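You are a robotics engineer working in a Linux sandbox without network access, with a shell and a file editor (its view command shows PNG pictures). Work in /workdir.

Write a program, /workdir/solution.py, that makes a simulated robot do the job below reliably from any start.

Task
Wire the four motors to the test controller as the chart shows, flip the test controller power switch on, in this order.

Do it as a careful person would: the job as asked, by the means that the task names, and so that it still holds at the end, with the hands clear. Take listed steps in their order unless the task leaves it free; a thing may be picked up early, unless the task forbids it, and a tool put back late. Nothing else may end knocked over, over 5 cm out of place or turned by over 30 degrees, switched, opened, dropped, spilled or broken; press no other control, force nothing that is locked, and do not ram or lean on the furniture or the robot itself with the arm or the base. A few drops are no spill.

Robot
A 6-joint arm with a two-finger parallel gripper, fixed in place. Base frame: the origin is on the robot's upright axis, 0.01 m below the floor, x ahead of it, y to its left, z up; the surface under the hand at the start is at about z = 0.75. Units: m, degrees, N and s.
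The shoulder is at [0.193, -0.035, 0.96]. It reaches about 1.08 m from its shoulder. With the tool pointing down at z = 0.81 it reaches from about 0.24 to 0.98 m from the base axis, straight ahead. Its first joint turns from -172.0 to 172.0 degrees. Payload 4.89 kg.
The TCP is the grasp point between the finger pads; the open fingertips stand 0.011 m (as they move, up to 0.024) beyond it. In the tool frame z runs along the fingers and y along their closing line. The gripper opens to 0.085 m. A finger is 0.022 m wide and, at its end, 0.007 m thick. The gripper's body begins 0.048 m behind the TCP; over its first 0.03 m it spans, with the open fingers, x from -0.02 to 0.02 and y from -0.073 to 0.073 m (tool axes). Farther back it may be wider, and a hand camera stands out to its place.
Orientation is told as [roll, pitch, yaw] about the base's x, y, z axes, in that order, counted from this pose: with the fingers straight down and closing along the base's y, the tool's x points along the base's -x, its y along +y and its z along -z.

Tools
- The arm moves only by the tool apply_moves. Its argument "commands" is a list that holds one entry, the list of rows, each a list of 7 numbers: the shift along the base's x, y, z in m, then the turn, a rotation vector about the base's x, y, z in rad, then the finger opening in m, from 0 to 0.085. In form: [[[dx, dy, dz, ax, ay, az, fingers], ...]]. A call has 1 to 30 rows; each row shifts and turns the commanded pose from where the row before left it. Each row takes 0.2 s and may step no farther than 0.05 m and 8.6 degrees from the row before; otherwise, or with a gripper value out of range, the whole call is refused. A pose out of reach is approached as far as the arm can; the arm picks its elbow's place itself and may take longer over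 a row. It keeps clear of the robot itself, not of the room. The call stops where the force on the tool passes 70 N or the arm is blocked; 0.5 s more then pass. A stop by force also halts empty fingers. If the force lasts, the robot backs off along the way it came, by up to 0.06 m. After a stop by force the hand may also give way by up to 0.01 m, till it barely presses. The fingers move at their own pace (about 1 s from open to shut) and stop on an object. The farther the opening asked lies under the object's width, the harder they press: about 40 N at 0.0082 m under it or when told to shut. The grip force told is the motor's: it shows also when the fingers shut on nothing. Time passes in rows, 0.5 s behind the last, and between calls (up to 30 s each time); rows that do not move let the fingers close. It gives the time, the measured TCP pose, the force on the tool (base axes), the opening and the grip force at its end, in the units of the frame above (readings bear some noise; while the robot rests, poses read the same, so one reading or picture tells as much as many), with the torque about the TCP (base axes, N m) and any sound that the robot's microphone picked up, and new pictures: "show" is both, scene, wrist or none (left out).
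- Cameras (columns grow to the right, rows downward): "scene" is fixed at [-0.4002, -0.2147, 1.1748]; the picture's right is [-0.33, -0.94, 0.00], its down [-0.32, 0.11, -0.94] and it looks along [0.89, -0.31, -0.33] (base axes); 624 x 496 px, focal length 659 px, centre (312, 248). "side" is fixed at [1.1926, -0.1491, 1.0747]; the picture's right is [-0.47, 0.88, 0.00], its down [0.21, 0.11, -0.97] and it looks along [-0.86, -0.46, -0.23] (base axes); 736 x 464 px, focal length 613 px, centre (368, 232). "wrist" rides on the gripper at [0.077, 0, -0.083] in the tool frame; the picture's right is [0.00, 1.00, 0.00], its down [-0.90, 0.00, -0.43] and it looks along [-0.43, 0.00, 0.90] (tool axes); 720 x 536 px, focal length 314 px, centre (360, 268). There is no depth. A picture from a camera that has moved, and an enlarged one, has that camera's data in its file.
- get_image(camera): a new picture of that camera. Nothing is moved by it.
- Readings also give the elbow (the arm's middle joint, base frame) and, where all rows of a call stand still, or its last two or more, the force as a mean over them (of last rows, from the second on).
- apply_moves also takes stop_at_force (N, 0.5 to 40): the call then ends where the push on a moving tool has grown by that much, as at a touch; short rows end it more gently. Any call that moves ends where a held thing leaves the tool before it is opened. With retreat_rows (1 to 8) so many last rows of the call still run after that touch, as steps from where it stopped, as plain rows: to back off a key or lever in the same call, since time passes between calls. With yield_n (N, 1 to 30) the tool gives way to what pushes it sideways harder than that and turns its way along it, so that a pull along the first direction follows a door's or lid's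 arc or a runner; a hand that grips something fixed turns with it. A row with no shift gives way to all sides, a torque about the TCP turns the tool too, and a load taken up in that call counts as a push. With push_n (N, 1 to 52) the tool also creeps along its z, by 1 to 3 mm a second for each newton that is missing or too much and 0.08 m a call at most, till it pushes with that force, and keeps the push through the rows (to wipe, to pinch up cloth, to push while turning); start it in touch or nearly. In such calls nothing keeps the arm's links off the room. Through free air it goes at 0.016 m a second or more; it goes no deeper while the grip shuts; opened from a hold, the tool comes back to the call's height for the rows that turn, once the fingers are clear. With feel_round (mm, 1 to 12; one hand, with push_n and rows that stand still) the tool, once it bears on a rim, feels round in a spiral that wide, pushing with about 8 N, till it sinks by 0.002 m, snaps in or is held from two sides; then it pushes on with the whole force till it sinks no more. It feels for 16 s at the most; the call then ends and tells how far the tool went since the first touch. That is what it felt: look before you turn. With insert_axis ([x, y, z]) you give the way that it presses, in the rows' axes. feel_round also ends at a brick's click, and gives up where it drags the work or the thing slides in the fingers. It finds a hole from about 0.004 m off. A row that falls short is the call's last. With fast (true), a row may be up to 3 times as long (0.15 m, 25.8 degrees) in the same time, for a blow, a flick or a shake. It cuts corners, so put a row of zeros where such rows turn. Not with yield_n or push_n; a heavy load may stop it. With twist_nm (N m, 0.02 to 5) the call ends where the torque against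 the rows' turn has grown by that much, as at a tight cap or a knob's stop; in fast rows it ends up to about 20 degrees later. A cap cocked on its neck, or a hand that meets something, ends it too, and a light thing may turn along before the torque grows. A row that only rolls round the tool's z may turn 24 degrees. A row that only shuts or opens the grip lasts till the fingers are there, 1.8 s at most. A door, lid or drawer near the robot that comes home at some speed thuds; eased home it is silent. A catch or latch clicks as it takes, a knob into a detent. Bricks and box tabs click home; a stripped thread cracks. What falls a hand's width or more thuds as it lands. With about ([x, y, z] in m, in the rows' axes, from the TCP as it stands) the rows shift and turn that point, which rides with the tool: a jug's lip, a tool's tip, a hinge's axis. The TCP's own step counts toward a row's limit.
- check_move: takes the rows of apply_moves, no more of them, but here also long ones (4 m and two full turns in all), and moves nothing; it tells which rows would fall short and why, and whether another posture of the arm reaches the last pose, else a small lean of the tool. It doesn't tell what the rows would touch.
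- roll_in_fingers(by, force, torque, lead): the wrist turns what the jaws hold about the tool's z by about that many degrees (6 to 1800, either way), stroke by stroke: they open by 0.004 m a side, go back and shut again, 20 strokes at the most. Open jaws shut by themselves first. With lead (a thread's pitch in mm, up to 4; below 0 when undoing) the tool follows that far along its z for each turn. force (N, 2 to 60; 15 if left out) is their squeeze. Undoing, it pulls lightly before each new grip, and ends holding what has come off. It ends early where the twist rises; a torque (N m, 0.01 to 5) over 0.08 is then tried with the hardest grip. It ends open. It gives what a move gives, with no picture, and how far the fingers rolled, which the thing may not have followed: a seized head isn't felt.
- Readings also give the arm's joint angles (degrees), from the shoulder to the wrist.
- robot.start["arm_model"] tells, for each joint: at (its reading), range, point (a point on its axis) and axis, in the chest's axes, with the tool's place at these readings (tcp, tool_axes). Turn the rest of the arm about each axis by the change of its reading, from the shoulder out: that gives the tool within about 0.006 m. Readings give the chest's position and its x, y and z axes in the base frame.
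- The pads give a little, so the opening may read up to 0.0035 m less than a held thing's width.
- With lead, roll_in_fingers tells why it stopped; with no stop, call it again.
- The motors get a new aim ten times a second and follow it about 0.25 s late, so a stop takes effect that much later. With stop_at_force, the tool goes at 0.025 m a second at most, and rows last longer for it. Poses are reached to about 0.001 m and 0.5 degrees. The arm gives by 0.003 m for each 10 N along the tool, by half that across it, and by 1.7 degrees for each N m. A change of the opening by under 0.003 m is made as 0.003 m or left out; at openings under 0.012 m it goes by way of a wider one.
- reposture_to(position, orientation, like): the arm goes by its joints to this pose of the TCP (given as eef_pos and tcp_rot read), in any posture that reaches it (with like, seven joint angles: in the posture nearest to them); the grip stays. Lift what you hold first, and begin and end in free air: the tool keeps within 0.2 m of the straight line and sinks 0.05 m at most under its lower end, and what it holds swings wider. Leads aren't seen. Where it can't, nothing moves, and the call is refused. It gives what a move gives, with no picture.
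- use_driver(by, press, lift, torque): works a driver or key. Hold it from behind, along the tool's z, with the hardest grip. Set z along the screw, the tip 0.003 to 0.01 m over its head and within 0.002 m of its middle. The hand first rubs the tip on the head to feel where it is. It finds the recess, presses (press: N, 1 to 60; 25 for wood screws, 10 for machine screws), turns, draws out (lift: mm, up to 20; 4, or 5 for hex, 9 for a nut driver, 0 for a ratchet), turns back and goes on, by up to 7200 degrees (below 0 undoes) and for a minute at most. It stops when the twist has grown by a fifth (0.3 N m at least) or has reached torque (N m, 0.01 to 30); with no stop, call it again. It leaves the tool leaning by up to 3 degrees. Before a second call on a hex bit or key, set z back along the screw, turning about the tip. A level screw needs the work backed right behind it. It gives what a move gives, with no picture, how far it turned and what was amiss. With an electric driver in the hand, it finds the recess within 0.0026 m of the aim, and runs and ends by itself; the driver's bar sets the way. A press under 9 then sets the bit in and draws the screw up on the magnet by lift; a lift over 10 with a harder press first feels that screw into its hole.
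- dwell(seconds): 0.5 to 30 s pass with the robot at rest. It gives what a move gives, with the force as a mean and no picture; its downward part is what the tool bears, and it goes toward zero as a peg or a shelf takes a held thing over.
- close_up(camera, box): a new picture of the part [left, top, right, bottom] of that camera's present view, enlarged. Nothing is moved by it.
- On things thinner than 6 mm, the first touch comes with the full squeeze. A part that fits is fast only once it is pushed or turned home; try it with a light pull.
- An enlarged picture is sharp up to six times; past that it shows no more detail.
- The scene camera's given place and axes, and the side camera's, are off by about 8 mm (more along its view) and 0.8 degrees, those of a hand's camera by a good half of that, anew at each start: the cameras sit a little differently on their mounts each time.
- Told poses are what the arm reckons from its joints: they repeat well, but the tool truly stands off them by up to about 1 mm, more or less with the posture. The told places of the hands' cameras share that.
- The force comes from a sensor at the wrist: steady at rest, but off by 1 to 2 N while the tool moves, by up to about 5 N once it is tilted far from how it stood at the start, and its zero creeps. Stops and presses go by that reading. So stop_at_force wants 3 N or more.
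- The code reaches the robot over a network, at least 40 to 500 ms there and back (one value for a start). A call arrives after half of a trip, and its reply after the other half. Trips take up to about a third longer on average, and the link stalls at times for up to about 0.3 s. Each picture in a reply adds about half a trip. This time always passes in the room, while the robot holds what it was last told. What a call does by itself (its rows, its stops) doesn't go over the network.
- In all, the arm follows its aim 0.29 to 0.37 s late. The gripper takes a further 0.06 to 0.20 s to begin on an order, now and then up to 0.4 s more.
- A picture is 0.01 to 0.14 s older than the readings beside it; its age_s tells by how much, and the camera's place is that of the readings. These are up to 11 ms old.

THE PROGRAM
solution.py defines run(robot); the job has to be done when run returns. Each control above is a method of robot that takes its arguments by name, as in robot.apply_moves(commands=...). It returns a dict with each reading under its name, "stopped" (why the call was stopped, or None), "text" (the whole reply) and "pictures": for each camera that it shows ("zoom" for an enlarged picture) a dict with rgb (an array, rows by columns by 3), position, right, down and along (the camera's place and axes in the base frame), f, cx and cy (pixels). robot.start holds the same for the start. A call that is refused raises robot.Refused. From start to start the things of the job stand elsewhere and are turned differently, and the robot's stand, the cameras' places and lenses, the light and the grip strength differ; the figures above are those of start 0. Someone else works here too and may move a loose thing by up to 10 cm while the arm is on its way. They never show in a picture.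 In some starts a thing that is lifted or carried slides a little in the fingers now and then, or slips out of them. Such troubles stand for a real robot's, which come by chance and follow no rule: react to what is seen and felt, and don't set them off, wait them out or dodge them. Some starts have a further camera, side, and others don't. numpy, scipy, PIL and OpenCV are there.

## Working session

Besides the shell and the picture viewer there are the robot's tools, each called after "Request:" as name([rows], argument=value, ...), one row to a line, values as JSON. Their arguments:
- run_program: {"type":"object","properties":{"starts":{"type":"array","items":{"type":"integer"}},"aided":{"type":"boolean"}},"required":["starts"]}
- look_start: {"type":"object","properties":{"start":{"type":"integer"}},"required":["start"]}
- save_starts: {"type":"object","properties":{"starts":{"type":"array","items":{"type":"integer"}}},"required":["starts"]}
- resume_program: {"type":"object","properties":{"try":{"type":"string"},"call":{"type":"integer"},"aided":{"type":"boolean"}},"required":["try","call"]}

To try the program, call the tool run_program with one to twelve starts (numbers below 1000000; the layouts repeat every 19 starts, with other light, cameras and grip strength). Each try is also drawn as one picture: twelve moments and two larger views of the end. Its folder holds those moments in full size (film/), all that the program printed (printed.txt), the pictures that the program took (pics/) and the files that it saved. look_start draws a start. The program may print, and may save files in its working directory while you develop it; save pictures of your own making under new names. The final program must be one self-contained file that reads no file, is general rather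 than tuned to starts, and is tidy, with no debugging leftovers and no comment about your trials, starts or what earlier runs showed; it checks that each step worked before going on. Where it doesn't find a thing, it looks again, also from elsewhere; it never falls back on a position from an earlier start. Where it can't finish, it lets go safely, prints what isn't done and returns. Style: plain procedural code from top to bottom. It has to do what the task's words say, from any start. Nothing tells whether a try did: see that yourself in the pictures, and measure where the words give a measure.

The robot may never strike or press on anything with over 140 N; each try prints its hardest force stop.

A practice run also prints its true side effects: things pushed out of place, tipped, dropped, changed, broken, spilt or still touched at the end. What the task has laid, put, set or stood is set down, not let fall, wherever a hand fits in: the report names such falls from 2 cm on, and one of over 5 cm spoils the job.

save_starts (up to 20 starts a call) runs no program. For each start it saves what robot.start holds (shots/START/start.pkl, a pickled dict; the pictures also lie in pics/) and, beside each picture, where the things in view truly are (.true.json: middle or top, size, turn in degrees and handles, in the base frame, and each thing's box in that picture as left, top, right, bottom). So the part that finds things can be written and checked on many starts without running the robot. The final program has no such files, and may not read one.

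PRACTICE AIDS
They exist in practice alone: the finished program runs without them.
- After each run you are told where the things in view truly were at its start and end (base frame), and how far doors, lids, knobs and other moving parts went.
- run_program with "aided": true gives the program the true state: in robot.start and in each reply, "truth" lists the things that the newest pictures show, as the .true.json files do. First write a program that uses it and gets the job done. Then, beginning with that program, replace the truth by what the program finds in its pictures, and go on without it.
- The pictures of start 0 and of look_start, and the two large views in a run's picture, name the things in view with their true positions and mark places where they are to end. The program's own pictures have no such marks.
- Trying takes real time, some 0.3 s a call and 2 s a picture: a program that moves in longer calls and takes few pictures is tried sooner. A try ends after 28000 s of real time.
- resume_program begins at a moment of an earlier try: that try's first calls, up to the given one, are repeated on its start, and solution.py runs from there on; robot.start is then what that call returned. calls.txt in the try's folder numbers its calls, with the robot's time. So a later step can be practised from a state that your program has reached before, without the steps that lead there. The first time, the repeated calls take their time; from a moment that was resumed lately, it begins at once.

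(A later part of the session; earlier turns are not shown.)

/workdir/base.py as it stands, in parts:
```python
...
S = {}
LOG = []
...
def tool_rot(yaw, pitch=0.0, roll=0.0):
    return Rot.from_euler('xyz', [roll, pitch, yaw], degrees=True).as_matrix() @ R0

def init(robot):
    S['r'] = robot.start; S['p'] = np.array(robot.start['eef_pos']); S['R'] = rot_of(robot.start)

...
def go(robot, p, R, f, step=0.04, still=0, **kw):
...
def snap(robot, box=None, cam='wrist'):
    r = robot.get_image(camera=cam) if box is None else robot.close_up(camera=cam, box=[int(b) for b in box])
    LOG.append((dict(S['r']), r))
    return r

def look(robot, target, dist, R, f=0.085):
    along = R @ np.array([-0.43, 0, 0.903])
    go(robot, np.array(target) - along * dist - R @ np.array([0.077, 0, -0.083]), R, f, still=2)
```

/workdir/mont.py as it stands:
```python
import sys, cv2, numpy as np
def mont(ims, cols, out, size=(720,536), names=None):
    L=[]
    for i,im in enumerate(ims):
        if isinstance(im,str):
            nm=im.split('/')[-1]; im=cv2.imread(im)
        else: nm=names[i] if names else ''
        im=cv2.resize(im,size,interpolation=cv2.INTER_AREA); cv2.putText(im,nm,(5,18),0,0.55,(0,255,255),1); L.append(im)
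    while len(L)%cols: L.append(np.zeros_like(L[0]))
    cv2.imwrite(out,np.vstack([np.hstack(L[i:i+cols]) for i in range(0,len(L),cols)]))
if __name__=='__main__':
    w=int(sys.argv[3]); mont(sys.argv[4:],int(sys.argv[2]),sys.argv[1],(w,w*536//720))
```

View /workdir/tmp/a.png

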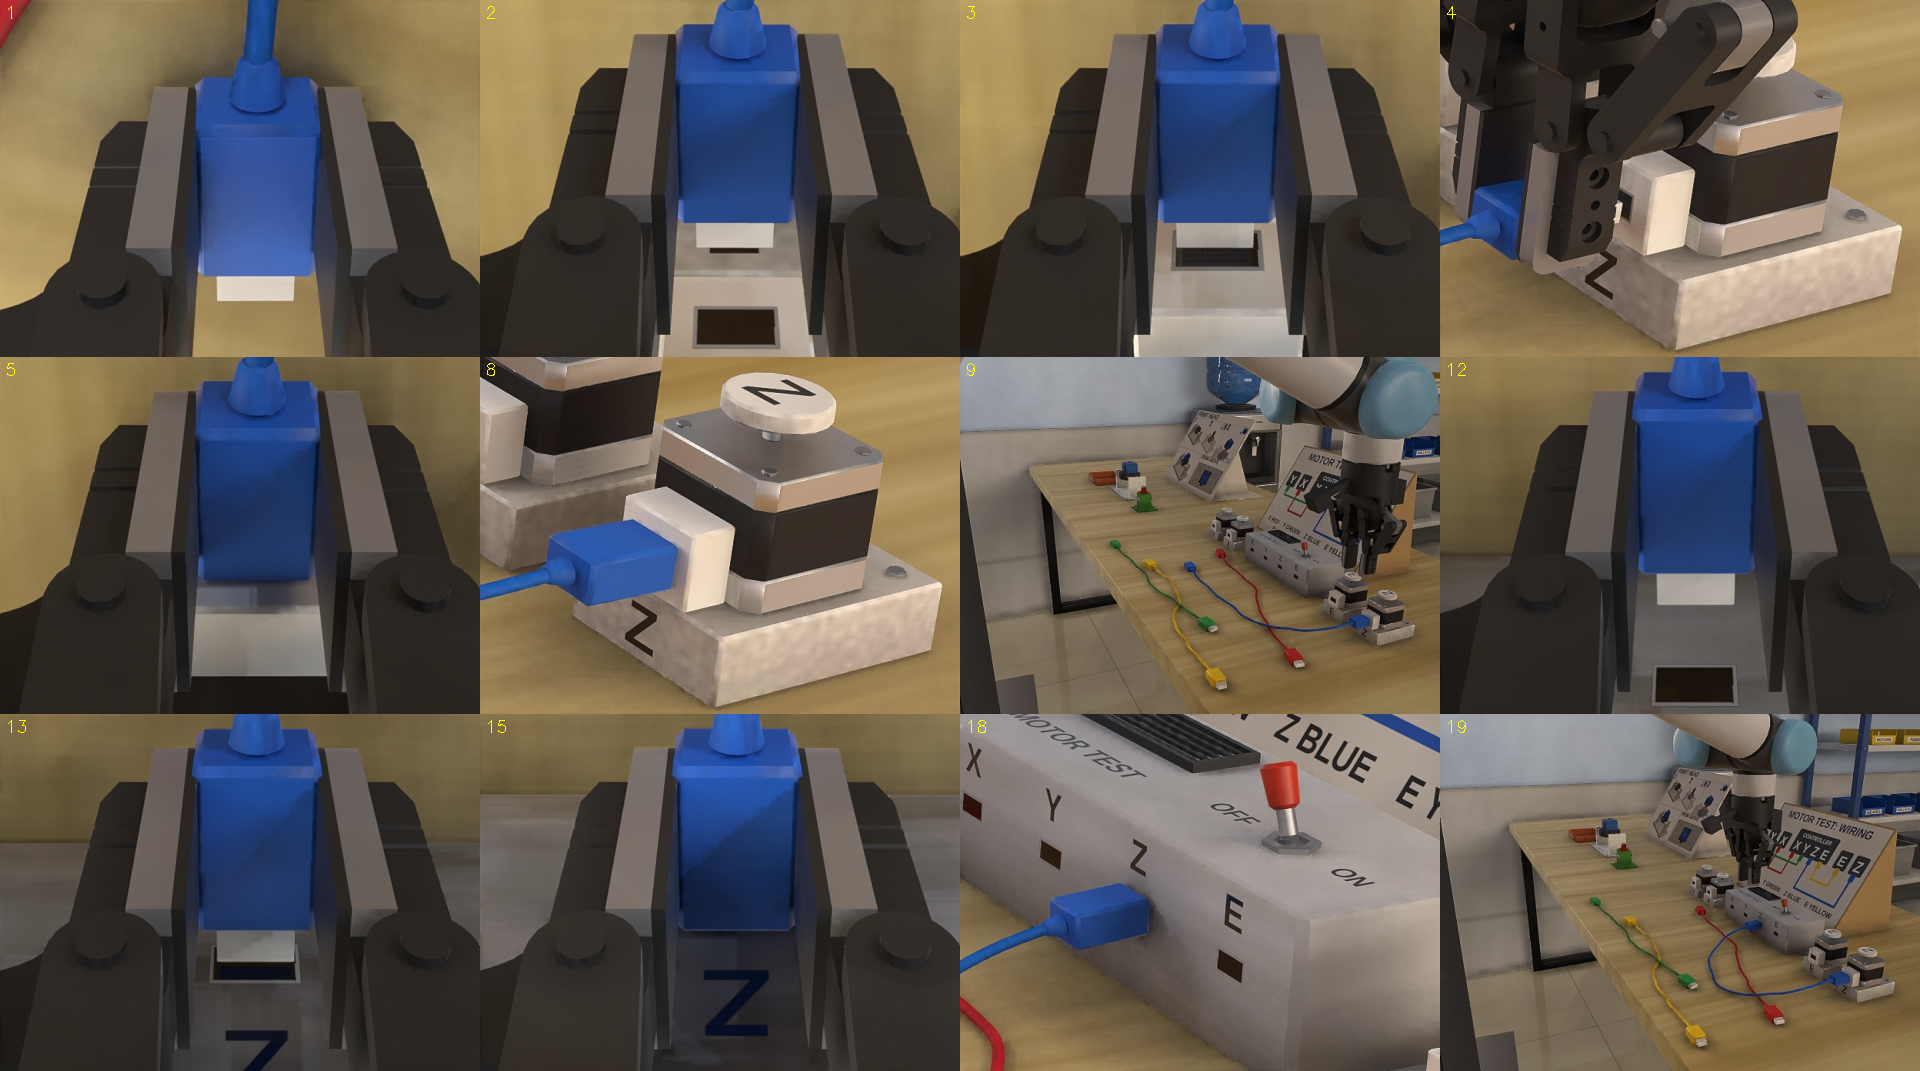

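```bash
cd /workdir && python3 - <<'EOF'
import json,glob,numpy as np,pickle,cv2
from mont import mont
ims=[]
for s in range(19):
    th={}
    for f in sorted(glob.glob(f'shots/{s}/pics/*.true.json')):
        for t in json.load(open(f))['things']:
            th[(t['name'],tuple(t.get('centre',[])))]=t
    sw=[t for t in th.values() if 'switch' in t['name']][0]
    n=-np.array(sw['axis']);n/=np.linalg.norm(n);u=np.array([n[1],-n[0],0])
    o=np.array(sw['pivot'])+0.06*u+0.035*n-[0,0,0.064]
    out=[]
    for (nm,c),t in th.items():
        if 'plug' in nm:
            d=np.array(c)-o
            out.append(f"{nm[0]}({d@u:+.2f},{d@n:.3f},{(t['yaw']+90-np.degrees(np.arctan2(u[1],u[0]))+270)%360-270:4.0f})")
    d=pickle.load(open(f'shots/{s}/start.pkl','rb'))
    p=d['pictures']['scene']; hit=p['position']+p['along']*(0.75-p['position'][2])/p['along'][2]-o
    print(f'{s:2d}',' '.join(out),f'axis {hit@u:.2f} {hit@n:.2f}')
    p=min([d['pictures'][c] for c in ('scene','side')],key=lambda p:p['along'][2])
    U,N=np.meshgrid(np.arange(-0.48,0.48,0.002),np.arange(0.42,-0.08,-0.002))
    X=o+U[...,None]*u+N[...,None]*n-p['position']
    z=X@p['along']
    ims.append(cv2.remap(p['rgb'],(p['cx']+p['f']*(X@p['right'])/z).astype('f'),(p['cy']+p['f']*(X@p['down'])/z).astype('f'),cv2.INTER_LINEAR)[:,:,::-1].copy())
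mont(ims,4,'tmp/a.png',(480,250),[str(i) for i in range(19)])
EOF
```

```text
 0 r(+0.15,0.040, -12) r(-0.28,0.140,-189) g(+0.30,0.239,   1) g(-0.14,0.210,-173) b(+0.28,0.137,   5) b(-0.17,0.067,-159) y(+0.15,0.207,   7) y(-0.29,0.265,-183) axis 0.30 0.05
 1 r(+0.13,0.152,   8) r(-0.32,0.113,-175) g(+0.14,0.266,   9) g(-0.30,0.198,-171) b(+0.28,0.059,  -3) b(-0.17,0.094,-189) y(+0.33,0.200,  18) y(-0.09,0.035,-152) axis -0.36 0.05
 2 r(+0.33,0.036, -13) r(-0.09,0.175,-218) g(+0.17,0.199,  -8) g(-0.28,0.224,-182) b(+0.26,0.096,  -5) b(-0.19,0.111,-181) y(+0.26,0.205,  -7) y(-0.18,0.264,-188) axis 0.22 0.10
 3 r(+0.13,0.047,   2) r(-0.32,0.023,-177) g(+0.20,0.271,   1) g(-0.25,0.261,-179) b(+0.23,0.056,  -5) b(-0.22,0.083,-184) y(+0.30,0.233,   3) y(-0.15,0.208,-177) axis 0.11 0.13
 4 r(+0.12,0.118,  10) r(-0.32,0.045,-159) g(+0.32,0.233,   1) g(-0.13,0.185,-175) b(+0.19,0.165,  14) b(-0.24,0.022,-153) y(+0.14,0.268, -10) y(-0.30,0.183,-172) axis 0.28 0.07
 5 r(+0.29,0.138,   0) r(-0.16,0.138,-180) g(+0.20,0.170,  -5) g(-0.25,0.207,-185) b(+0.08,0.062,   7) b(-0.37,0.002,-173) y(+0.17,0.120,   9) y(-0.28,0.045,-171) axis 0.07 0.05
 6 r(+0.32,0.039,  -4) r(-0.13,0.069,-184) g(+0.19,0.222,  -4) g(-0.26,0.251,-184) b(+0.21,0.015,  -7) b(-0.24,0.034,-180) y(+0.28,0.089, -13) y(-0.16,0.188,-193) axis 0.46 -0.18
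 7 r(+0.34,0.026, -16) r(-0.09,0.149,-191) g(+0.19,0.265,  16) g(-0.24,0.144,-164) b(+0.14,-0.018, -39) b(-0.29,0.063,-179) y(+0.25,0.122,  -2) y(-0.20,0.078,-179) axis -0.13 0.01
 8 r(+0.24,0.153,   1) r(-0.21,0.149,-179) g(+0.24,0.231,  -3) g(-0.21,0.256,-183) b(+0.31,0.029,  -7) b(-0.14,0.085,-184) y(+0.34,0.098, -21) y(-0.08,0.012,-158) axis -0.15 0.16
 9 r(+0.37,0.057,  -7) r(-0.08,0.066,-170) g(+0.10,0.253,   6) g(-0.35,0.211,-174) b(+0.15,0.103,  -5) b(-0.30,0.141,-184) y(+0.36,0.172,  -4) y(-0.09,0.202,-184) axis -0.05 0.01
10 r(+0.14,0.042,   4) r(-0.31,0.044,-180) g(+0.08,0.221,   2) g(-0.37,0.208,-178) b(+0.26,0.056,  -6) b(-0.19,0.066,-181) y(+0.14,0.161,  -3) y(-0.31,0.186,-183) axis -0.22 0.21
11 r(+0.33,0.078,   0) r(-0.12,0.083,-183) g(+0.31,0.181,  -1) g(-0.13,0.239,-188) b(+0.07,0.034, -12) b(-0.37,0.128,-193) y(+0.24,0.229,  26) y(-0.20,0.164,-174) axis -0.42 -0.06
12 r(+0.29,0.056,   5) r(-0.17,0.048,-179) g(+0.28,0.240,   1) g(-0.17,0.233,-179) b(+0.14,0.064,  -2) b(-0.31,0.093,-184) y(+0.15,0.202,   2) y(-0.30,0.191,-178) axis -0.25 0.08
13 r(+0.14,0.217,  28) r(-0.30,0.158,-178) g(+0.26,0.129, -11) g(-0.17,0.249,-196) b(+0.17,0.095,   1) b(-0.28,0.088,-179) y(+0.35,0.099,  -5) y(-0.08,0.197,-183) axis 0.10 0.10
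14 r(+0.28,0.067,  -7) r(-0.16,0.139,-185) g(+0.16,0.162,  -2) g(-0.29,0.178,-181) b(+0.11,0.104,  -3) b(-0.34,0.138,-185) y(+0.22,0.101, -10) y(-0.23,0.135,-171) axis -0.26 0.00
15 r(+0.33,0.121,  -2) r(-0.12,0.139,-183) g(+0.11,0.261,  11) g(-0.33,0.171,-169) b(+0.20,0.062,  14) b(-0.23,0.094,-160) y(+0.27,0.108,   7) y(-0.18,0.056,-176) axis 0.29 -0.04
16 r(+0.37,0.093,   2) r(-0.07,0.016,-166) g(+0.16,0.163,  -8) g(-0.29,0.225,-188) b(+0.24,0.035,  -0) b(-0.20,0.084,-184) y(+0.25,0.233,   4) y(-0.19,0.194,-167) axis -0.34 0.04
17 r(+0.36,0.019,  -4) r(-0.09,0.054,-184) g(+0.21,0.225, -12) g(-0.24,0.240,-182) b(+0.23,0.095,  -6) b(-0.22,0.142,-186) y(+0.26,0.182, -10) y(-0.18,0.270,-191) axis -0.48 0.11
18 r(+0.37,0.094,   6) r(-0.07,0.012,-162) g(+0.12,0.133, -18) g(-0.32,0.111,-167) b(+0.29,0.059, -22) b(-0.14,0.059,-148) y(+0.32,0.232,   6) y(-0.13,0.189,-174) axis 0.41 0.09
```

View /workdir/tmp/a.png

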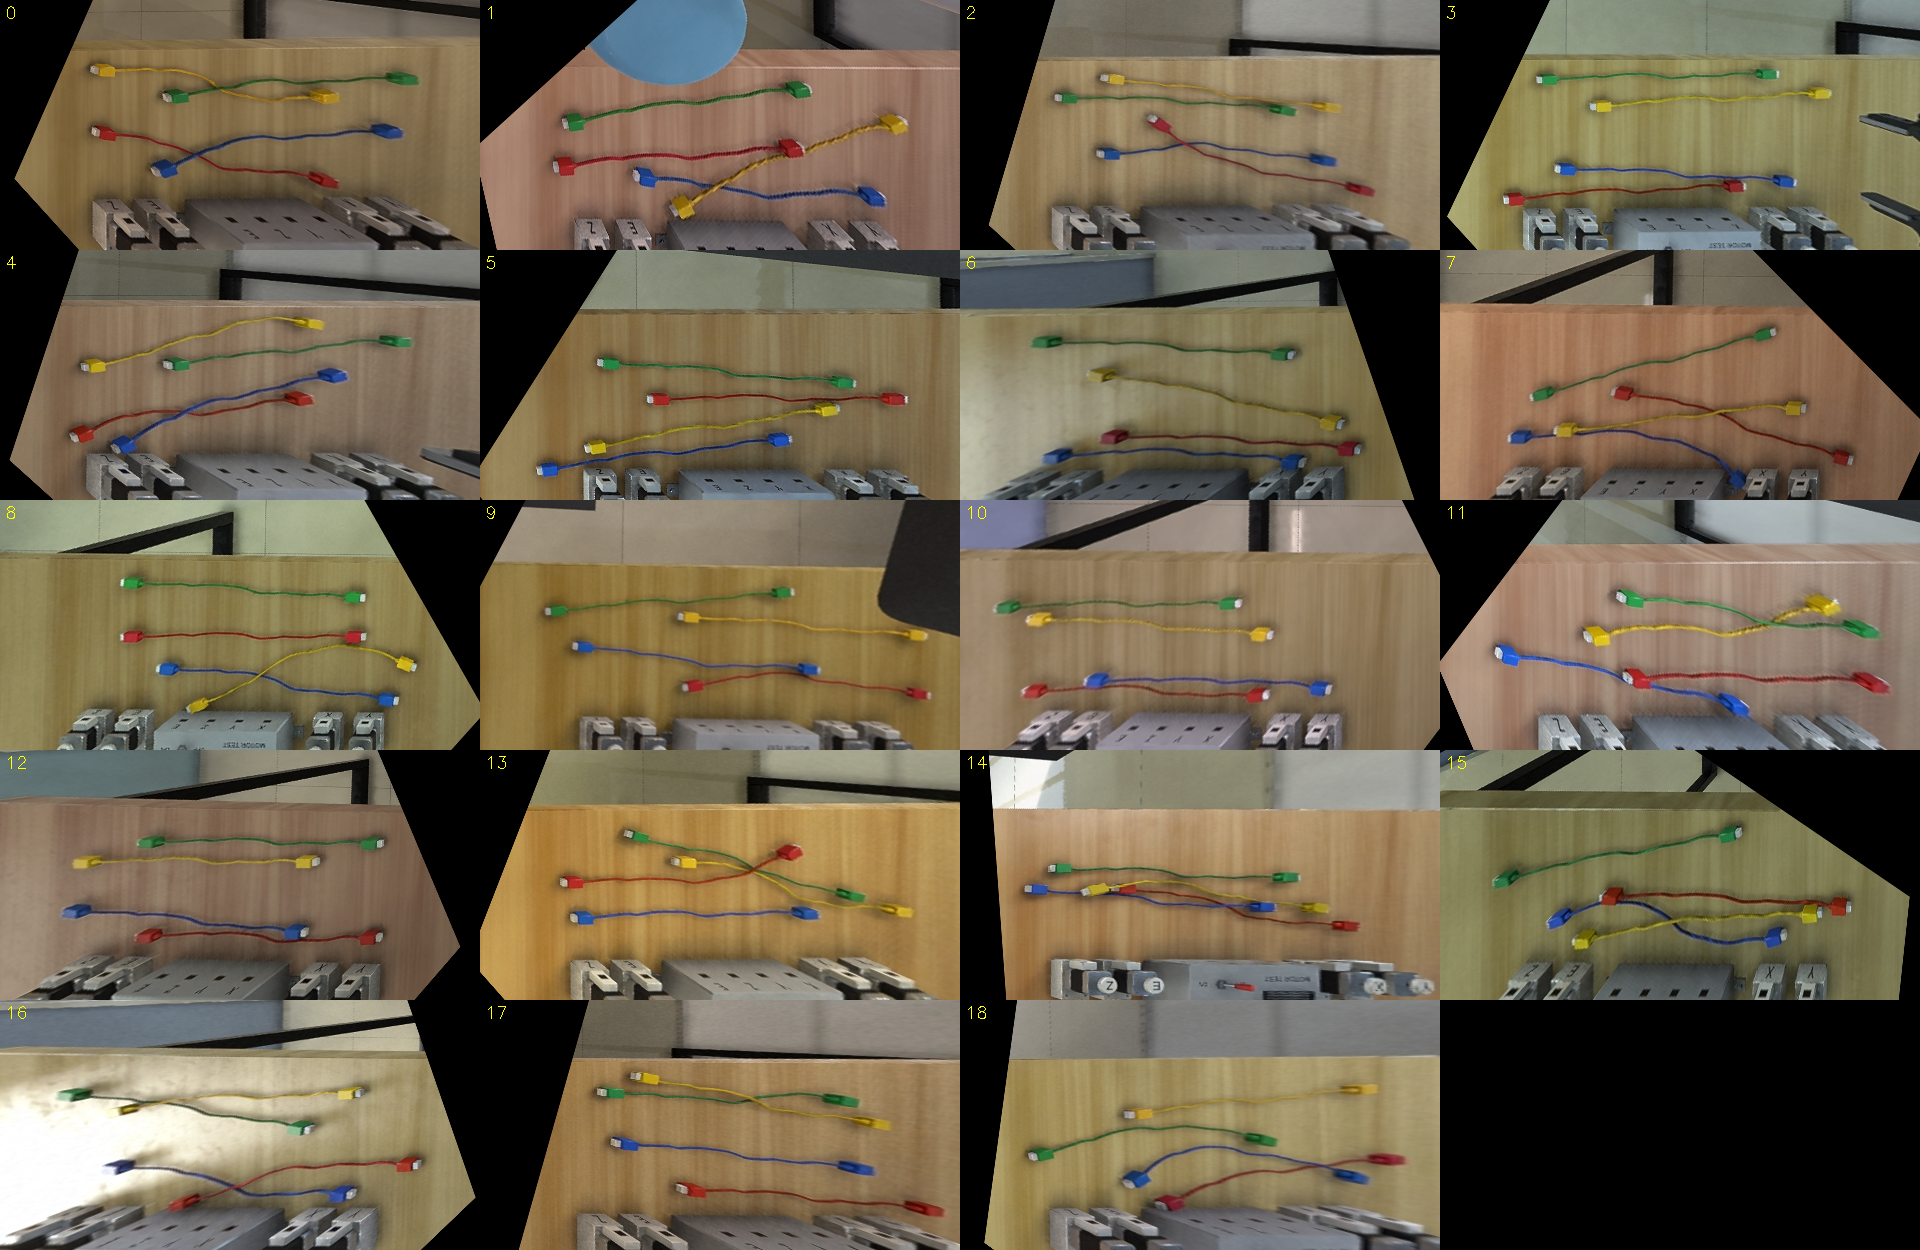

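```bash
cd /workdir && cat base.py > solution.py; cat >> solution.py <<'EOF'

def show(tag):
    r = S['r']
    if r['stopped'] or np.linalg.norm(S['p'] - r['eef_pos']) > 0.003: print(tag, r['text'][:200])

def run(robot):
    init(robot)
    T = robot.start['truth']
    sw = [t for t in T if 'switch' in t['name']][0]
    n = -np.array(sw['axis']); n /= np.linalg.norm(n); u = np.array([n[1], -n[0], 0]); up = np.array([0, 0, 1.0])
    o = np.array(sw['pivot']) + 0.06 * u + 0.035 * n - up * 0.064
    y0 = np.degrees(np.arctan2(-n[1], -n[0]))
    go(robot, o + n * 0.16 + up * 0.36, tool_rot(y0), 0.085, still=1); snap(robot)
    snap(robot, [0, 0, 400, 320]); snap(robot, [320, 0, 720, 320])
    for du, yaw, pitch, d in [(-0.1, 35, -15, 0.3), (0, 0, -30, 0.28), (0.1, -35, -15, 0.3), (0.14, 0, 0, 0.24), (-0.14, 0, 0, 0.24)]:
        look(robot, o + u * du + up * 0.034, d, tool_rot(y0 + yaw, pitch)); snap(robot)
    for t in sorted([t for t in T if t['name'] == 'yellow plug'], key=lambda t: t['centre'][0]):
        yaw = (t['yaw'] + 90 + 270) % 360 - 270
        d = np.array([np.cos(np.radians(yaw)), np.sin(np.radians(yaw)), 0])
        go(robot, np.array(t['centre']) + up * 0.12 + n * 0.02, tool_rot(y0), 0.085, still=1); snap(robot, [240, 190, 480, 370])
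        go(robot, np.array(t['centre']) + up * 0.12, tool_rot(yaw), 0.085, still=1); snap(robot, [240, 150, 480, 330])
    pickle.dump(LOG, open('log.pkl', 'wb'))
EOF
```

```text
(no output)
```

Request:
run_program(starts=[1,3,6,7,8,9,10,13,14,15,16,18], aided=true)

```text
start 1: the program ran to its end; ended at 30 s after 22 calls; force stops 0; side effects: none; picture: runs/005_start1/film.png
truly, at the start (base frame, m): red lead middle [0.4, -0.442, 0.751]; red plug middle [0.62, -0.391, 0.756], turned -75.0 degrees; red plug middle [0.179, -0.484, 0.756], turned 102.0 degrees; green lead middle [0.404, -0.337, 0.751]; green plug middle [0.621, -0.276, 0.756], turned -74.0 degrees; green plug middle [0.187, -0.397, 0.756], turned 106.0 degrees; blue lead middle [0.561, -0.487, 0.751]; blue plug middle [0.785, -0.465, 0.756], turned -86.0 degrees; blue plug middle [0.336, -0.484, 0.756], turned 88.0 degrees; yellow lead middle [0.61, -0.42, 0.752]; yellow plug middle [0.811, -0.319, 0.756], turned -65.0 degrees; yellow plug middle [0.416, -0.533, 0.756], turned 125.0 degrees; test controller power switch middle [0.464, -0.598, 0.83], turned to -22.0 degrees (shut -22.0, open 22.0)
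truly, at the end (base frame, m): red lead middle [0.4, -0.442, 0.751]; red plug middle [0.62, -0.391, 0.756], turned -75.0 degrees; red plug middle [0.179, -0.484, 0.756], turned 102.0 degrees; green lead middle [0.404, -0.337, 0.751]; green plug middle [0.621, -0.276, 0.756], turned -74.0 degrees; green plug middle [0.187, -0.397, 0.756], turned 106.0 degrees; blue lead middle [0.561, -0.487, 0.751]; blue plug middle [0.785, -0.465, 0.756], turned -86.0 degrees; blue plug middle [0.336, -0.484, 0.756], turned 88.0 degrees; yellow lead middle [0.61, -0.42, 0.752]; yellow plug middle [0.811, -0.319, 0.756], turned -65.0 degrees; yellow plug middle [0.416, -0.533, 0.756], turned 125.0 degrees; test controller power switch middle [0.464, -0.598, 0.83], turned to -22.0 degrees (shut -22.0, open 22.0); new hot end middle [1.099, -0.414, 0.787], turned -173.0 degrees
truly, parts that move: test controller power switch turns from -22 (shut) to 22 (open) degrees: -22 at the start, -22 to -22 on the way, -22 at the end

start 3: the program ran to its end; ended at 28 s after 22 calls; force stops 0; side effects: none; picture: runs/005_start3/film.png
truly, at the start (base frame, m): red lead middle [0.203, -0.695, 0.743]; red plug middle [0.428, -0.688, 0.747], turned -89.0 degrees; red plug middle [-0.022, -0.703, 0.747], turned 92.0 degrees; green lead middle [0.273, -0.465, 0.743]; green plug middle [0.499, -0.465, 0.747], turned -90.0 degrees; green plug middle [0.048, -0.466, 0.747], turned 90.0 degrees; blue lead middle [0.306, -0.663, 0.743]; blue plug middle [0.531, -0.681, 0.747], turned -96.0 degrees; blue plug middle [0.081, -0.645, 0.747], turned 85.0 degrees; yellow lead middle [0.38, -0.513, 0.743]; yellow plug middle [0.606, -0.505, 0.747], turned -88.0 degrees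; yellow plug middle [0.155, -0.521, 0.747], turned 92.0 degrees; test controller power switch middle [0.244, -0.766, 0.822], turned to -22.0 degrees (shut -22.0, open 22.0)
truly, at the end (base frame, m): red lead middle [0.203, -0.695, 0.743]; red plug middle [0.428, -0.688, 0.747], turned -89.0 degrees; red plug middle [-0.022, -0.703, 0.747], turned 92.0 degrees; green lead middle [0.273, -0.465, 0.743]; green plug middle [0.499, -0.465, 0.747], turned -90.0 degrees; green plug middle [0.048, -0.466, 0.747], turned 90.0 degrees; blue lead middle [0.306, -0.663, 0.743]; blue plug middle [0.531, -0.681, 0.747], turned -96.0 degrees; blue plug middle [0.081, -0.645, 0.747], turned 85.0 degrees; yellow lead middle [0.38, -0.513, 0.743]; yellow plug middle [0.606, -0.505, 0.747], turned -88.0 degrees; yellow plug middle [0.155, -0.521, 0.747], turned 92.0 degrees; test controller power switch middle [0.244, -0.766, 0.822], turned to -22.0 degrees (shut -22.0, open 22.0)
truly, parts that move: test controller power switch turns from -22 (shut) to 22 (open) degrees: -22 at the start, -22 to -22 on the way, -22 at the end

start 6: the program ran to its end; ended at 27 s after 22 calls; force stops 0; side effects: none; picture: runs/005_start6/film.png
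truly, at the start (base frame, m): red lead middle [0.501, -0.557, 0.751]; red plug middle [0.726, -0.551, 0.755], turned -88.0 degrees; red plug middle [0.275, -0.566, 0.755], turned 92.0 degrees; green lead middle [0.359, -0.389, 0.751]; green plug middle [0.584, -0.381, 0.755], turned -88.0 degrees; green plug middle [0.134, -0.397, 0.755], turned 92.0 degrees; blue lead middle [0.398, -0.591, 0.751]; blue plug middle [0.623, -0.585, 0.755], turned -91.0 degrees; blue plug middle [0.174, -0.611, 0.755], turned 96.0 degrees; yellow lead middle [0.465, -0.477, 0.751]; yellow plug middle [0.689, -0.504, 0.755], turned -97.0 degrees; yellow plug middle [0.241, -0.45, 0.755], turned 83.0 degrees; test controller power switch middle [0.366, -0.661, 0.83], turned to -22.0 degrees (shut -22.0, open 22.0)
truly, at the end (base frame, m): red lead middle [0.501, -0.557, 0.751]; red plug middle [0.726, -0.551, 0.755], turned -88.0 degrees; red plug middle [0.275, -0.566, 0.755], turned 92.0 degrees; green lead middle [0.359, -0.389, 0.751]; green plug middle [0.584, -0.381, 0.755], turned -88.0 degrees; green plug middle [0.134, -0.397, 0.755], turned 92.0 degrees; blue lead middle [0.398, -0.591, 0.751]; blue plug middle [0.623, -0.585, 0.755], turned -91.0 degrees; blue plug middle [0.174, -0.611, 0.755], turned 96.0 degrees; yellow lead middle [0.465, -0.477, 0.751]; yellow plug middle [0.689, -0.504, 0.755], turned -97.0 degrees; yellow plug middle [0.241, -0.45, 0.755], turned 83.0 degrees; test controller power switch middle [0.366, -0.661, 0.83], turned to -22.0 degrees (shut -22.0, open 22.0); new hot end middle [1.005, -0.492, 0.786], turned -174.0 degrees
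truly, parts that move: test controller power switch turns from -22 (shut) to 22 (open) degrees: -22 at the start, -22 to -22 on the way, -22 at the end

start 7: the program ran to its end; ended at 32 s after 22 calls; force stops 0; side effects: none; picture: runs/005_start7/film.png
truly, at the start (base frame, m): red lead middle [0.459, -0.667, 0.741]; red plug middle [0.677, -0.723, 0.745], turned -104.0 degrees; red plug middle [0.24, -0.617, 0.745], turned 81.0 degrees; green lead middle [0.298, -0.559, 0.741]; green plug middle [0.513, -0.49, 0.745], turned -72.0 degrees; green plug middle [0.084, -0.628, 0.745], turned 108.0 degrees; blue lead middle [0.27, -0.711, 0.741]; blue plug middle [0.479, -0.775, 0.745], turned -127.0 degrees; blue plug middle [0.046, -0.711, 0.745], turned 93.0 degrees; yellow lead middle [0.357, -0.66, 0.742]; yellow plug middle [0.58, -0.631, 0.745], turned -90.0 degrees; yellow plug middle [0.134, -0.693, 0.745], turned 93.0 degrees; test controller power switch middle [0.282, -0.8, 0.82], turned to -22.0 degrees (shut -22.0, open 22.0)
truly, at the end (base frame, m): red lead middle [0.459, -0.667, 0.741]; red plug middle [0.677, -0.723, 0.745], turned -104.0 degrees; red plug middle [0.24, -0.617, 0.745], turned 81.0 degrees; green lead middle [0.298, -0.559, 0.741]; green plug middle [0.513, -0.49, 0.745], turned -72.0 degrees; green plug middle [0.084, -0.628, 0.745], turned 108.0 degrees; blue lead middle [0.27, -0.711, 0.741]; blue plug middle [0.479, -0.775, 0.745], turned -127.0 degrees; blue plug middle [0.046, -0.711, 0.745], turned 93.0 degrees; yellow lead middle [0.357, -0.66, 0.742]; yellow plug middle [0.58, -0.631, 0.745], turned -90.0 degrees; yellow plug middle [0.134, -0.693, 0.745], turned 93.0 degrees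; test controller power switch middle [0.282, -0.8, 0.82], turned to -22.0 degrees (shut -22.0, open 22.0); new hot end middle [0.93, -0.67, 0.776], turned -178.0 degrees
truly, parts that move: test controller power switch turns from -22 (shut) to 22 (open) degrees: -22 at the start, -22 to -22 on the way, -22 at the end

start 8: the program ran to its end; ended at 29 s after 22 calls; force stops 0; side effects: none; picture: runs/005_start8/film.png
truly, at the start (base frame, m): red lead middle [0.385, -0.609, 0.742]; red plug middle [0.609, -0.582, 0.746], turned -83.0 degrees; red plug middle [0.161, -0.636, 0.746], turned 97.0 degrees; green lead middle [0.372, -0.518, 0.742]; green plug middle [0.597, -0.505, 0.746], turned -87.0 degrees; green plug middle [0.147, -0.53, 0.746], turned 93.0 degrees; blue lead middle [0.465, -0.693, 0.742]; blue plug middle [0.689, -0.698, 0.746], turned -91.0 degrees; blue plug middle [0.24, -0.691, 0.746], turned 92.0 degrees; yellow lead middle [0.504, -0.651, 0.743]; yellow plug middle [0.716, -0.625, 0.746], turned -105.0 degrees; yellow plug middle [0.309, -0.757, 0.746], turned 118.0 degrees; test controller power switch middle [0.337, -0.801, 0.821], turned to -22.0 degrees (shut -22.0, open 22.0)
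truly, at the end (base frame, m): red lead middle [0.385, -0.609, 0.742]; red plug middle [0.609, -0.582, 0.746], turned -83.0 degrees; red plug middle [0.161, -0.636, 0.746], turned 97.0 degrees; green lead middle [0.372, -0.518, 0.742]; green plug middle [0.597, -0.505, 0.746], turned -87.0 degrees; green plug middle [0.147, -0.53, 0.746], turned 93.0 degrees; blue lead middle [0.465, -0.693, 0.742]; blue plug middle [0.689, -0.698, 0.746], turned -91.0 degrees; blue plug middle [0.24, -0.691, 0.746], turned 92.0 degrees; yellow lead middle [0.504, -0.651, 0.743]; yellow plug middle [0.716, -0.625, 0.746], turned -105.0 degrees; yellow plug middle [0.309, -0.757, 0.746], turned 118.0 degrees; test controller power switch middle [0.337, -0.801, 0.821], turned to -22.0 degrees (shut -22.0, open 22.0)
truly, parts that move: test controller power switch turns from -22 (shut) to 22 (open) degrees: -22 at the start, -22 to -22 on the way, -22 at the end

start 9: the program ran to its end; ended at 31 s after 22 calls; force stops 0; side effects: none; picture: runs/005_start9/film.png
truly, at the start (base frame, m): red lead middle [0.623, -0.53, 0.74]; red plug middle [0.847, -0.542, 0.744], turned -95.0 degrees; red plug middle [0.4, -0.551, 0.744], turned 102.0 degrees; green lead middle [0.348, -0.387, 0.74]; green plug middle [0.571, -0.357, 0.744], turned -82.0 degrees; green plug middle [0.124, -0.417, 0.744], turned 98.0 degrees; blue lead middle [0.406, -0.5, 0.74]; blue plug middle [0.631, -0.505, 0.744], turned -93.0 degrees; blue plug middle [0.181, -0.485, 0.744], turned 88.0 degrees; yellow lead middle [0.61, -0.421, 0.74]; yellow plug middle [0.835, -0.427, 0.744], turned -92.0 degrees; yellow plug middle [0.384, -0.415, 0.744], turned 88.0 degrees;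 test controller power switch middle [0.433, -0.651, 0.819], turned to -22.0 degrees (shut -22.0, open 22.0)
truly, at the end (base frame, m): red lead middle [0.623, -0.53, 0.74]; red plug middle [0.847, -0.542, 0.744], turned -95.0 degrees; red plug middle [0.4, -0.551, 0.744], turned 102.0 degrees; green lead middle [0.348, -0.387, 0.74]; green plug middle [0.571, -0.357, 0.744], turned -82.0 degrees; green plug middle [0.124, -0.417, 0.744], turned 98.0 degrees; blue lead middle [0.406, -0.5, 0.74]; blue plug middle [0.631, -0.505, 0.744], turned -93.0 degrees; blue plug middle [0.181, -0.485, 0.744], turned 88.0 degrees; yellow lead middle [0.61, -0.421, 0.74]; yellow plug middle [0.835, -0.427, 0.744], turned -92.0 degrees; yellow plug middle [0.384, -0.415, 0.744], turned 88.0 degrees; test controller power switch middle [0.433, -0.651, 0.819], turned to -22.0 degrees (shut -22.0, open 22.0); new hot end middle [1.082, -0.522, 0.775], turned -178.0 degrees
truly, parts that move: test controller power switch turns from -22 (shut) to 22 (open) degrees: -22 at the start, -22 to -22 on the way, -22 at the end

start 10: the program ran to its end; ended at 33 s after 22 calls; force stops 0; side effects: none; picture: runs/005_start10/film.png
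truly, at the start (base frame, m): red lead middle [0.107, -0.739, 0.745]; red plug middle [0.33, -0.767, 0.749], turned -93.0 degrees; red plug middle [-0.116, -0.711, 0.749], turned 83.0 degrees; green lead middle [0.069, -0.562, 0.745]; green plug middle [0.294, -0.582, 0.749], turned -95.0 degrees; green plug middle [-0.155, -0.541, 0.749], turned 85.0 degrees; blue lead middle [0.232, -0.733, 0.745]; blue plug middle [0.455, -0.768, 0.749], turned -103.0 degrees; blue plug middle [0.008, -0.704, 0.749], turned 82.0 degrees; yellow lead middle [0.128, -0.611, 0.745]; yellow plug middle [0.35, -0.65, 0.749], turned -100.0 degrees; yellow plug middle [-0.094, -0.571, 0.749], turned 80.0 degrees; test controller power switch middle [0.133, -0.821, 0.824], turned to -22.0 degrees (shut -22.0, open 22.0)
truly, at the end (base frame, m): red lead middle [0.107, -0.739, 0.745]; red plug middle [0.33, -0.767, 0.749], turned -93.0 degrees; red plug middle [-0.116, -0.711, 0.749], turned 83.0 degrees; green lead middle [0.069, -0.562, 0.745]; green plug middle [0.294, -0.582, 0.749], turned -95.0 degrees; green plug middle [-0.155, -0.541, 0.749], turned 85.0 degrees; blue lead middle [0.232, -0.733, 0.745]; blue plug middle [0.455, -0.768, 0.749], turned -103.0 degrees; blue plug middle [0.008, -0.704, 0.749], turned 82.0 degrees; yellow lead middle [0.128, -0.611, 0.745]; yellow plug middle [0.35, -0.65, 0.749], turned -100.0 degrees; yellow plug middle [-0.094, -0.571, 0.749], turned 80.0 degrees; test controller power switch middle [0.133, -0.821, 0.824], turned to -22.0 degrees (shut -22.0, open 22.0); wiring chart middle [0.191, -1.012, 0.855], turned 164.0 degrees; new hot end middle [0.794, -0.794, 0.78], turned 173.0 degrees
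truly, parts that move: test controller power switch turns from -22 (shut) to 22 (open) degrees: -22 at the start, -22 to -22 on the way, -22 at the end
want [-0.0916 -0.5511  0.869 ] time: 21.6
eef_pos: [-0.0312, -0.6321, 0.8859]
tcp_rot: [0.0, -0.1, -96.8]
force: [0.1, 0.4, -0.4]
ft_torque: [-0.07, 0.02, -0.01]
opening: 0.0851
grip_force: 0.0
joint angles: [-110.3, 27.1, 0.0, 95.
want [-0.094 -0.571  0.869] time: 25.4
eef_pos: [-0.0332, -0.6527, 0.8863]
tcp_rot: [-0.2, 0.0, 170.1]
force: [0.2, 0.4, 0.1]
ft_torque: [-0.06, 0.05, -0.01]
opening: 0.0851
grip_force: 0.0
joint angles: [-109.8, 29.6, 0.0, 91.2
want [ 0.3524 -0.6301  0.869 ] time: 29.3
eef_pos: [0.4136, -0.7112, 0.8859]
tcp_rot: [0.0, -0.1, -96.9]
force: [0.1, 0.1, -0.1]
ft_torque: [-0.04, 0.03, -0.01]
opening: 0.0851
grip_force: 0.1
joint angles: [-73.3, 46.9, 0.0, 61.4,
want [ 0.35  -0.65   0.869] time: 32.9
eef_pos: [0.4113, -0.7317, 0.8863]
tcp_rot: [0.2, -0.1, -9.9]
force: [0.2, 0.1, -0.2]
ft_torque: [-0.03, 0.02, -0.02]
opening: 0.0851
grip_force: 0.1
joint angles: [-73.9, 49.6, 0.0, 56.3,

start 13: the program ran to its end; ended at 33 s after 22 calls; force stops 0; side effects: none; picture: runs/005_start13/film.png
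truly, at the start (base frame, m): red lead middle [0.233, -0.541, 0.734]; red plug middle [0.452, -0.516, 0.738], turned -69.0 degrees; red plug middle [0.009, -0.521, 0.738], turned 85.0 degrees; green lead middle [0.356, -0.531, 0.733]; green plug middle [0.563, -0.618, 0.738], turned -108.0 degrees; green plug middle [0.147, -0.446, 0.738], turned 67.0 degrees; blue lead middle [0.244, -0.617, 0.733]; blue plug middle [0.469, -0.641, 0.738], turned -96.0 degrees; blue plug middle [0.02, -0.593, 0.738], turned 84.0 degrees; yellow lead middle [0.442, -0.587, 0.733]; yellow plug middle [0.652, -0.659, 0.738], turned -102.0 degrees; yellow plug middle [0.234, -0.509, 0.738], turned 80.0 degrees; test controller power switch middle [0.233, -0.743, 0.813], turned to -22.0 degrees (shut -22.0, open 22.0)
truly, at the end (base frame, m): red lead middle [0.233, -0.541, 0.734]; red plug middle [0.452, -0.516, 0.738], turned -69.0 degrees; red plug middle [0.009, -0.521, 0.738], turned 85.0 degrees; green lead middle [0.356, -0.531, 0.733]; green plug middle [0.563, -0.618, 0.738], turned -108.0 degrees; green plug middle [0.147, -0.446, 0.738], turned 67.0 degrees; blue lead middle [0.244, -0.617, 0.733]; blue plug middle [0.469, -0.641, 0.738], turned -96.0 degrees; blue plug middle [0.02, -0.593, 0.738], turned 84.0 degrees; yellow lead middle [0.442, -0.587, 0.733]; yellow plug middle [0.652, -0.659, 0.738], turned -102.0 degrees; yellow plug middle [0.234, -0.509, 0.738], turned 80.0 degrees; test controller power switch middle [0.233, -0.743, 0.813], turned to -22.0 degrees (shut -22.0, open 22.0); new hot end middle [0.893, -0.716, 0.769], turned 173.0 degrees
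truly, parts that move: test controller power switch turns from -22 (shut) to 22 (open) degrees: -22 at the start, -22 to -22 on the way, -22 at the end

start 14: the program ran to its end; ended at 30 s after 22 calls; force stops 0; side effects: none; picture: runs/005_start14/film.png
truly, at the start (base frame, m): red lead middle [0.53, -0.48, 0.739]; red plug middle [0.753, -0.497, 0.743], turned -92.0 degrees; red plug middle [0.306, -0.461, 0.743], turned 90.0 degrees; green lead middle [0.403, -0.42, 0.739]; green plug middle [0.628, -0.412, 0.743], turned -87.0 degrees; green plug middle [0.178, -0.432, 0.743], turned 94.0 degrees; blue lead middle [0.361, -0.477, 0.74]; blue plug middle [0.586, -0.474, 0.744], turned -88.0 degrees; blue plug middle [0.135, -0.476, 0.743], turned 90.0 degrees; yellow lead middle [0.466, -0.453, 0.743]; yellow plug middle [0.69, -0.468, 0.743], turned -95.0 degrees; yellow plug middle [0.245, -0.47, 0.748], turned 104.0 degrees; test controller power switch middle [0.431, -0.626, 0.818], turned to -22.0 degrees (shut -22.0, open 22.0)
truly, at the end (base frame, m): red lead middle [0.53, -0.48, 0.739]; red plug middle [0.753, -0.497, 0.743], turned -92.0 degrees; red plug middle [0.306, -0.461, 0.743], turned 90.0 degrees; green lead middle [0.403, -0.42, 0.739]; green plug middle [0.628, -0.412, 0.743], turned -87.0 degrees; green plug middle [0.178, -0.432, 0.743], turned 94.0 degrees; blue lead middle [0.361, -0.477, 0.74]; blue plug middle [0.586, -0.474, 0.744], turned -88.0 degrees; blue plug middle [0.135, -0.476, 0.743], turned 90.0 degrees; yellow lead middle [0.466, -0.453, 0.743]; yellow plug middle [0.69, -0.468, 0.743], turned -95.0 degrees; yellow plug middle [0.245, -0.47, 0.748], turned 104.0 degrees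; test controller power switch middle [0.431, -0.626, 0.818], turned to -22.0 degrees (shut -22.0, open 22.0); new hot end middle [1.073, -0.469, 0.774], turned -175.0 degrees; wiring chart middle [0.496, -0.839, 0.849], turned 168.0 degrees
truly, parts that move: test controller power switch turns from -22 (shut) to 22 (open) degrees: -22 at the start, -22 to -22 on the way, -22 at the end

start 15: the program ran to its end; ended at 36 s after 22 calls; force stops 0; side effects: none; picture: runs/005_start15/film.png
truly, at the start (base frame, m): red lead middle [0.42, -0.619, 0.748]; red plug middle [0.645, -0.621, 0.752], turned -90.0 degrees; red plug middle [0.194, -0.616, 0.752], turned 89.0 degrees; green lead middle [0.206, -0.539, 0.748]; green plug middle [0.426, -0.487, 0.752], turned -77.0 degrees; green plug middle [-0.013, -0.59, 0.752], turned 103.0 degrees; blue lead middle [0.307, -0.669, 0.748]; blue plug middle [0.521, -0.683, 0.752], turned -74.0 degrees; blue plug middle [0.094, -0.664, 0.752], turned 112.0 degrees; yellow lead middle [0.367, -0.664, 0.749]; yellow plug middle [0.59, -0.635, 0.752], turned -81.0 degrees; yellow plug middle [0.145, -0.701, 0.752], turned 96.0 degrees; test controller power switch middle [0.271, -0.788, 0.827], turned to -22.0 degrees (shut -22.0, open 22.0)
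truly, at the end (base frame, m): red lead middle [0.42, -0.619, 0.748]; red plug middle [0.645, -0.621, 0.752], turned -90.0 degrees; red plug middle [0.194, -0.616, 0.752], turned 89.0 degrees; green lead middle [0.206, -0.539, 0.748]; green plug middle [0.426, -0.487, 0.752], turned -77.0 degrees; green plug middle [-0.013, -0.59, 0.752], turned 103.0 degrees; blue lead middle [0.307, -0.669, 0.748]; blue plug middle [0.521, -0.683, 0.752], turned -74.0 degrees; blue plug middle [0.094, -0.664, 0.752], turned 112.0 degrees; yellow lead middle [0.367, -0.664, 0.749]; yellow plug middle [0.59, -0.635, 0.752], turned -81.0 degrees; yellow plug middle [0.145, -0.701, 0.752], turned 96.0 degrees; test controller power switch middle [0.271, -0.788, 0.827], turned to -22.0 degrees (shut -22.0, open 22.0); new hot end middle [0.92, -0.664, 0.783], turned -178.0 degrees
truly, parts that move: test controller power switch turns from -22 (shut) to 22 (open) degrees: -22 at the start, -22 to -22 on the way, -22 at the end

start 16: the program ran to its end; ended at 27 s after 22 calls; force stops 1, the hardest at 105 N; side effects: none; picture: runs/005_start16/film.png
truly, at the start (base frame, m): red lead middle [0.45, -0.594, 0.746]; red plug middle [0.673, -0.578, 0.75], turned -90.0 degrees; red plug middle [0.231, -0.642, 0.75], turned 102.0 degrees; green lead middle [0.242, -0.465, 0.745]; green plug middle [0.464, -0.502, 0.75], turned -100.0 degrees; green plug middle [0.02, -0.426, 0.75], turned 80.0 degrees; blue lead middle [0.322, -0.612, 0.745]; blue plug middle [0.544, -0.632, 0.75], turned -92.0 degrees; blue plug middle [0.103, -0.57, 0.75], turned 84.0 degrees; yellow lead middle [0.338, -0.442, 0.746]; yellow plug middle [0.563, -0.435, 0.75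], turned -88.0 degrees; yellow plug middle [0.113, -0.46, 0.75], turned 101.0 degrees; test controller power switch middle [0.248, -0.693, 0.825], turned to -22.0 degrees (shut -22.0, open 22.0)
truly, at the end (base frame, m): red lead middle [0.45, -0.594, 0.746]; red plug middle [0.673, -0.578, 0.75], turned -90.0 degrees; red plug middle [0.231, -0.642, 0.75], turned 102.0 degrees; green lead middle [0.242, -0.465, 0.745]; green plug middle [0.464, -0.502, 0.75], turned -100.0 degrees; green plug middle [0.02, -0.426, 0.75], turned 80.0 degrees; blue lead middle [0.322, -0.612, 0.745]; blue plug middle [0.544, -0.632, 0.75], turned -92.0 degrees; blue plug middle [0.103, -0.57, 0.75], turned 84.0 degrees; yellow lead middle [0.338, -0.442, 0.746]; yellow plug middle [0.563, -0.435, 0.75], turned -88.0 degrees; yellow plug middle [0.113, -0.46, 0.75], turned 101.0 degrees; test controller power switch middle [0.248, -0.693, 0.825], turned to -22.0 degrees (shut -22.0, open 22.0); wiring chart middle [0.311, -0.888, 0.855], turned 179.0 degrees
truly, parts that move: test controller power switch turns from -22 (shut) to 22 (open) degrees: -22 at the start, -22 to -22 on the way, -22 at the end
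want [ 0.3068 -0.4999  1.103 ] time: 0.9
eef_pos: [-0.1883, -0.7526, 1.0051]
tcp_rot: [0.0, 0.0, 0.0]
force: [-0.1, 0.0, 0.0]
ft_torque: [0.0, -0.01, -0.01]
opening: 0.0851
grip_force: 0.1
joint angles: [-118.0, 43.0, 0.0, 50.5, 93
want [ 0.1478 -0.5742  0.945 ] time: 3.8
eef_pos: [-0.3473, -0.827, 0.8469]
tcp_rot: [-15.1, 0.4, 35.0]
force: [0.3, -0.3, -0.9]
mean force: [0.14, -0.35, -0.92]
ft_torque: [0.0, -0.01, 0.01]
opening: 0.0851
grip_force: 0.0
joint a
want [ 0.3057 -0.5374  0.9024] time: 6.2
eef_pos: [-0.1889, -0.7898, 0.8059]
tcp_rot: [-30.1, 0.9, -0.3]
force: [0.2, 0.0, -2.1]
mean force: [0.63, 0.62, -1.67]
ft_torque: [-0.16, 0.01, 0.01]
opening: 0.0851
grip_force: 0.0
joint a
want [ 0.4611 -0.5836  0.945 ] time: 8.5
eef_pos: [-0.0333, -0.8358, 0.847]
tcp_rot: [-15.0, 0.6, -35.1]
force: [0.7, -0.4, -0.2]
mean force: [0.88, -0.1, -0.18]
ft_torque: [0.05, 0.09, -0.03]
opening: 0.0851
grip_force: 0.1
joint 
want [ 0.4427 -0.6378  0.9107] time: 10.8
eef_pos: [-0.0521, -0.8901, 0.8128]
tcp_rot: [0.2, -0.1, 0.0]
force: [0.5, -0.2, 0.5]
mean force: [0.71, -0.22, 0.7]
ft_torque: [0.03, 0.07, 0.01]
opening: 0.0851
grip_force: 0.0
joint angl
want [ 0.1629 -0.6294  0.9107] time: 13.6
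eef_pos: [-0.2035, -0.8839, 0.8131]
tcp_rot: [-0.5, 0.2, 0.0]
force: [0.5, 0.1, -0.3]
ft_torque: [0.0, 0.07, -0.01]
opening: 0.0851
grip_force: 0.1
joint angles: [-115.0, 80.4, 0.0, 6.2, 87
want [ 0.1136 -0.44    0.87  ] time: 16.8
eef_pos: [-0.2527, -0.6947, 0.7711]
tcp_rot: [-0.3, 0.1, 0.1]
force: [0.5, -0.4, -0.1]
ft_torque: [0.06, 0.06, 0.0]
opening: 0.0851
grip_force: 0.1
joint angles: [-124.4, 49.9, 0.0, 74.4, 1
want [ 0.113 -0.46   0.87 ] time: 19.9
eef_pos: [-0.2538, -0.7155, 0.7723]
tcp_rot: [-0.2, 0.2, -77.2]
force: [0.5, -0.4, 0.4]
ft_torque: [0.06, 0.07, 0.0]
opening: 0.0851
grip_force: 0.0
joint angles: [-123.5, 52.3, 0.0, 69.4, 
want [ 0.5636 -0.415   0.87  ] time: 22.8
eef_pos: [-0.0126, -0.6847, 0.7737]
tcp_rot: [-1.1, 2.5, -28.6]
force: [-2.1, 1.8, 5.2]
ft_torque: [0.21, 0.06, 0.17]
opening: 0.0829
grip_force: 1.2
joint angles: [-106.3, 41.9, 0.0, 90.1,
want [ 0.563 -0.435  0.87 ] time: 26.3
eef_pos: [-0.0204, -0.7141, 0.7729]
tcp_rot: [-1.1, 3.8, 61.6]
force: [-12.2, -29.9, -7.3]
ft_torque: [-0.18, 0.51, -1.43]
opening: 0.0847
grip_force: 0.0
joint angles: [-107.3, 43.8, 0.0,

start 18: the program ran to its end; ended at 28 s after 22 calls; force stops 0; side effects: none; picture: runs/005_start18/film.png
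truly, at the start (base frame, m): red lead middle [0.396, -0.637, 0.749]; red plug middle [0.62, -0.619, 0.753], turned -87.0 degrees; red plug middle [0.175, -0.678, 0.753], turned 105.0 degrees; green lead middle [0.154, -0.541, 0.749]; green plug middle [0.375, -0.567, 0.753], turned -111.0 degrees; green plug middle [-0.069, -0.567, 0.753], turned 100.0 degrees; blue lead middle [0.328, -0.598, 0.749]; blue plug middle [0.544, -0.65, 0.754], turned -115.0 degrees; blue plug middle [0.114, -0.628, 0.753], turned 119.0 degrees; yellow lead middle [0.354, -0.488, 0.749]; yellow plug middle [0.579, -0.478, 0.753], turned -87.0 degrees; yellow plug middle [0.129, -0.499, 0.753], turned 93.0 degrees; test controller power switch middle [0.193, -0.726, 0.828], turned to -22.0 degrees (shut -22.0, open 22.0)
truly, at the end (base frame, m): red lead middle [0.396, -0.637, 0.749]; red plug middle [0.62, -0.619, 0.753], turned -87.0 degrees; red plug middle [0.175, -0.678, 0.753], turned 105.0 degrees; green lead middle [0.154, -0.541, 0.749]; green plug middle [0.375, -0.567, 0.753], turned -111.0 degrees; green plug middle [-0.069, -0.567, 0.753], turned 100.0 degrees; blue lead middle [0.328, -0.598, 0.749]; blue plug middle [0.544, -0.65, 0.754], turned -115.0 degrees; blue plug middle [0.114, -0.628, 0.753], turned 119.0 degrees; yellow lead middle [0.354, -0.488, 0.749]; yellow plug middle [0.579, -0.478, 0.753], turned -87.0 degrees; yellow plug middle [0.129, -0.499, 0.753], turned 93.0 degrees; test controller power switch middle [0.193, -0.726, 0.828], turned to -22.0 degrees (shut -22.0, open 22.0); new hot end middle [0.851, -0.657, 0.784], turned 177.0 degrees
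truly, parts that move: test controller power switch turns from -22 (shut) to 22 (open) degrees: -22 at the start, -22 to -22 on the way, -22 at the end
```

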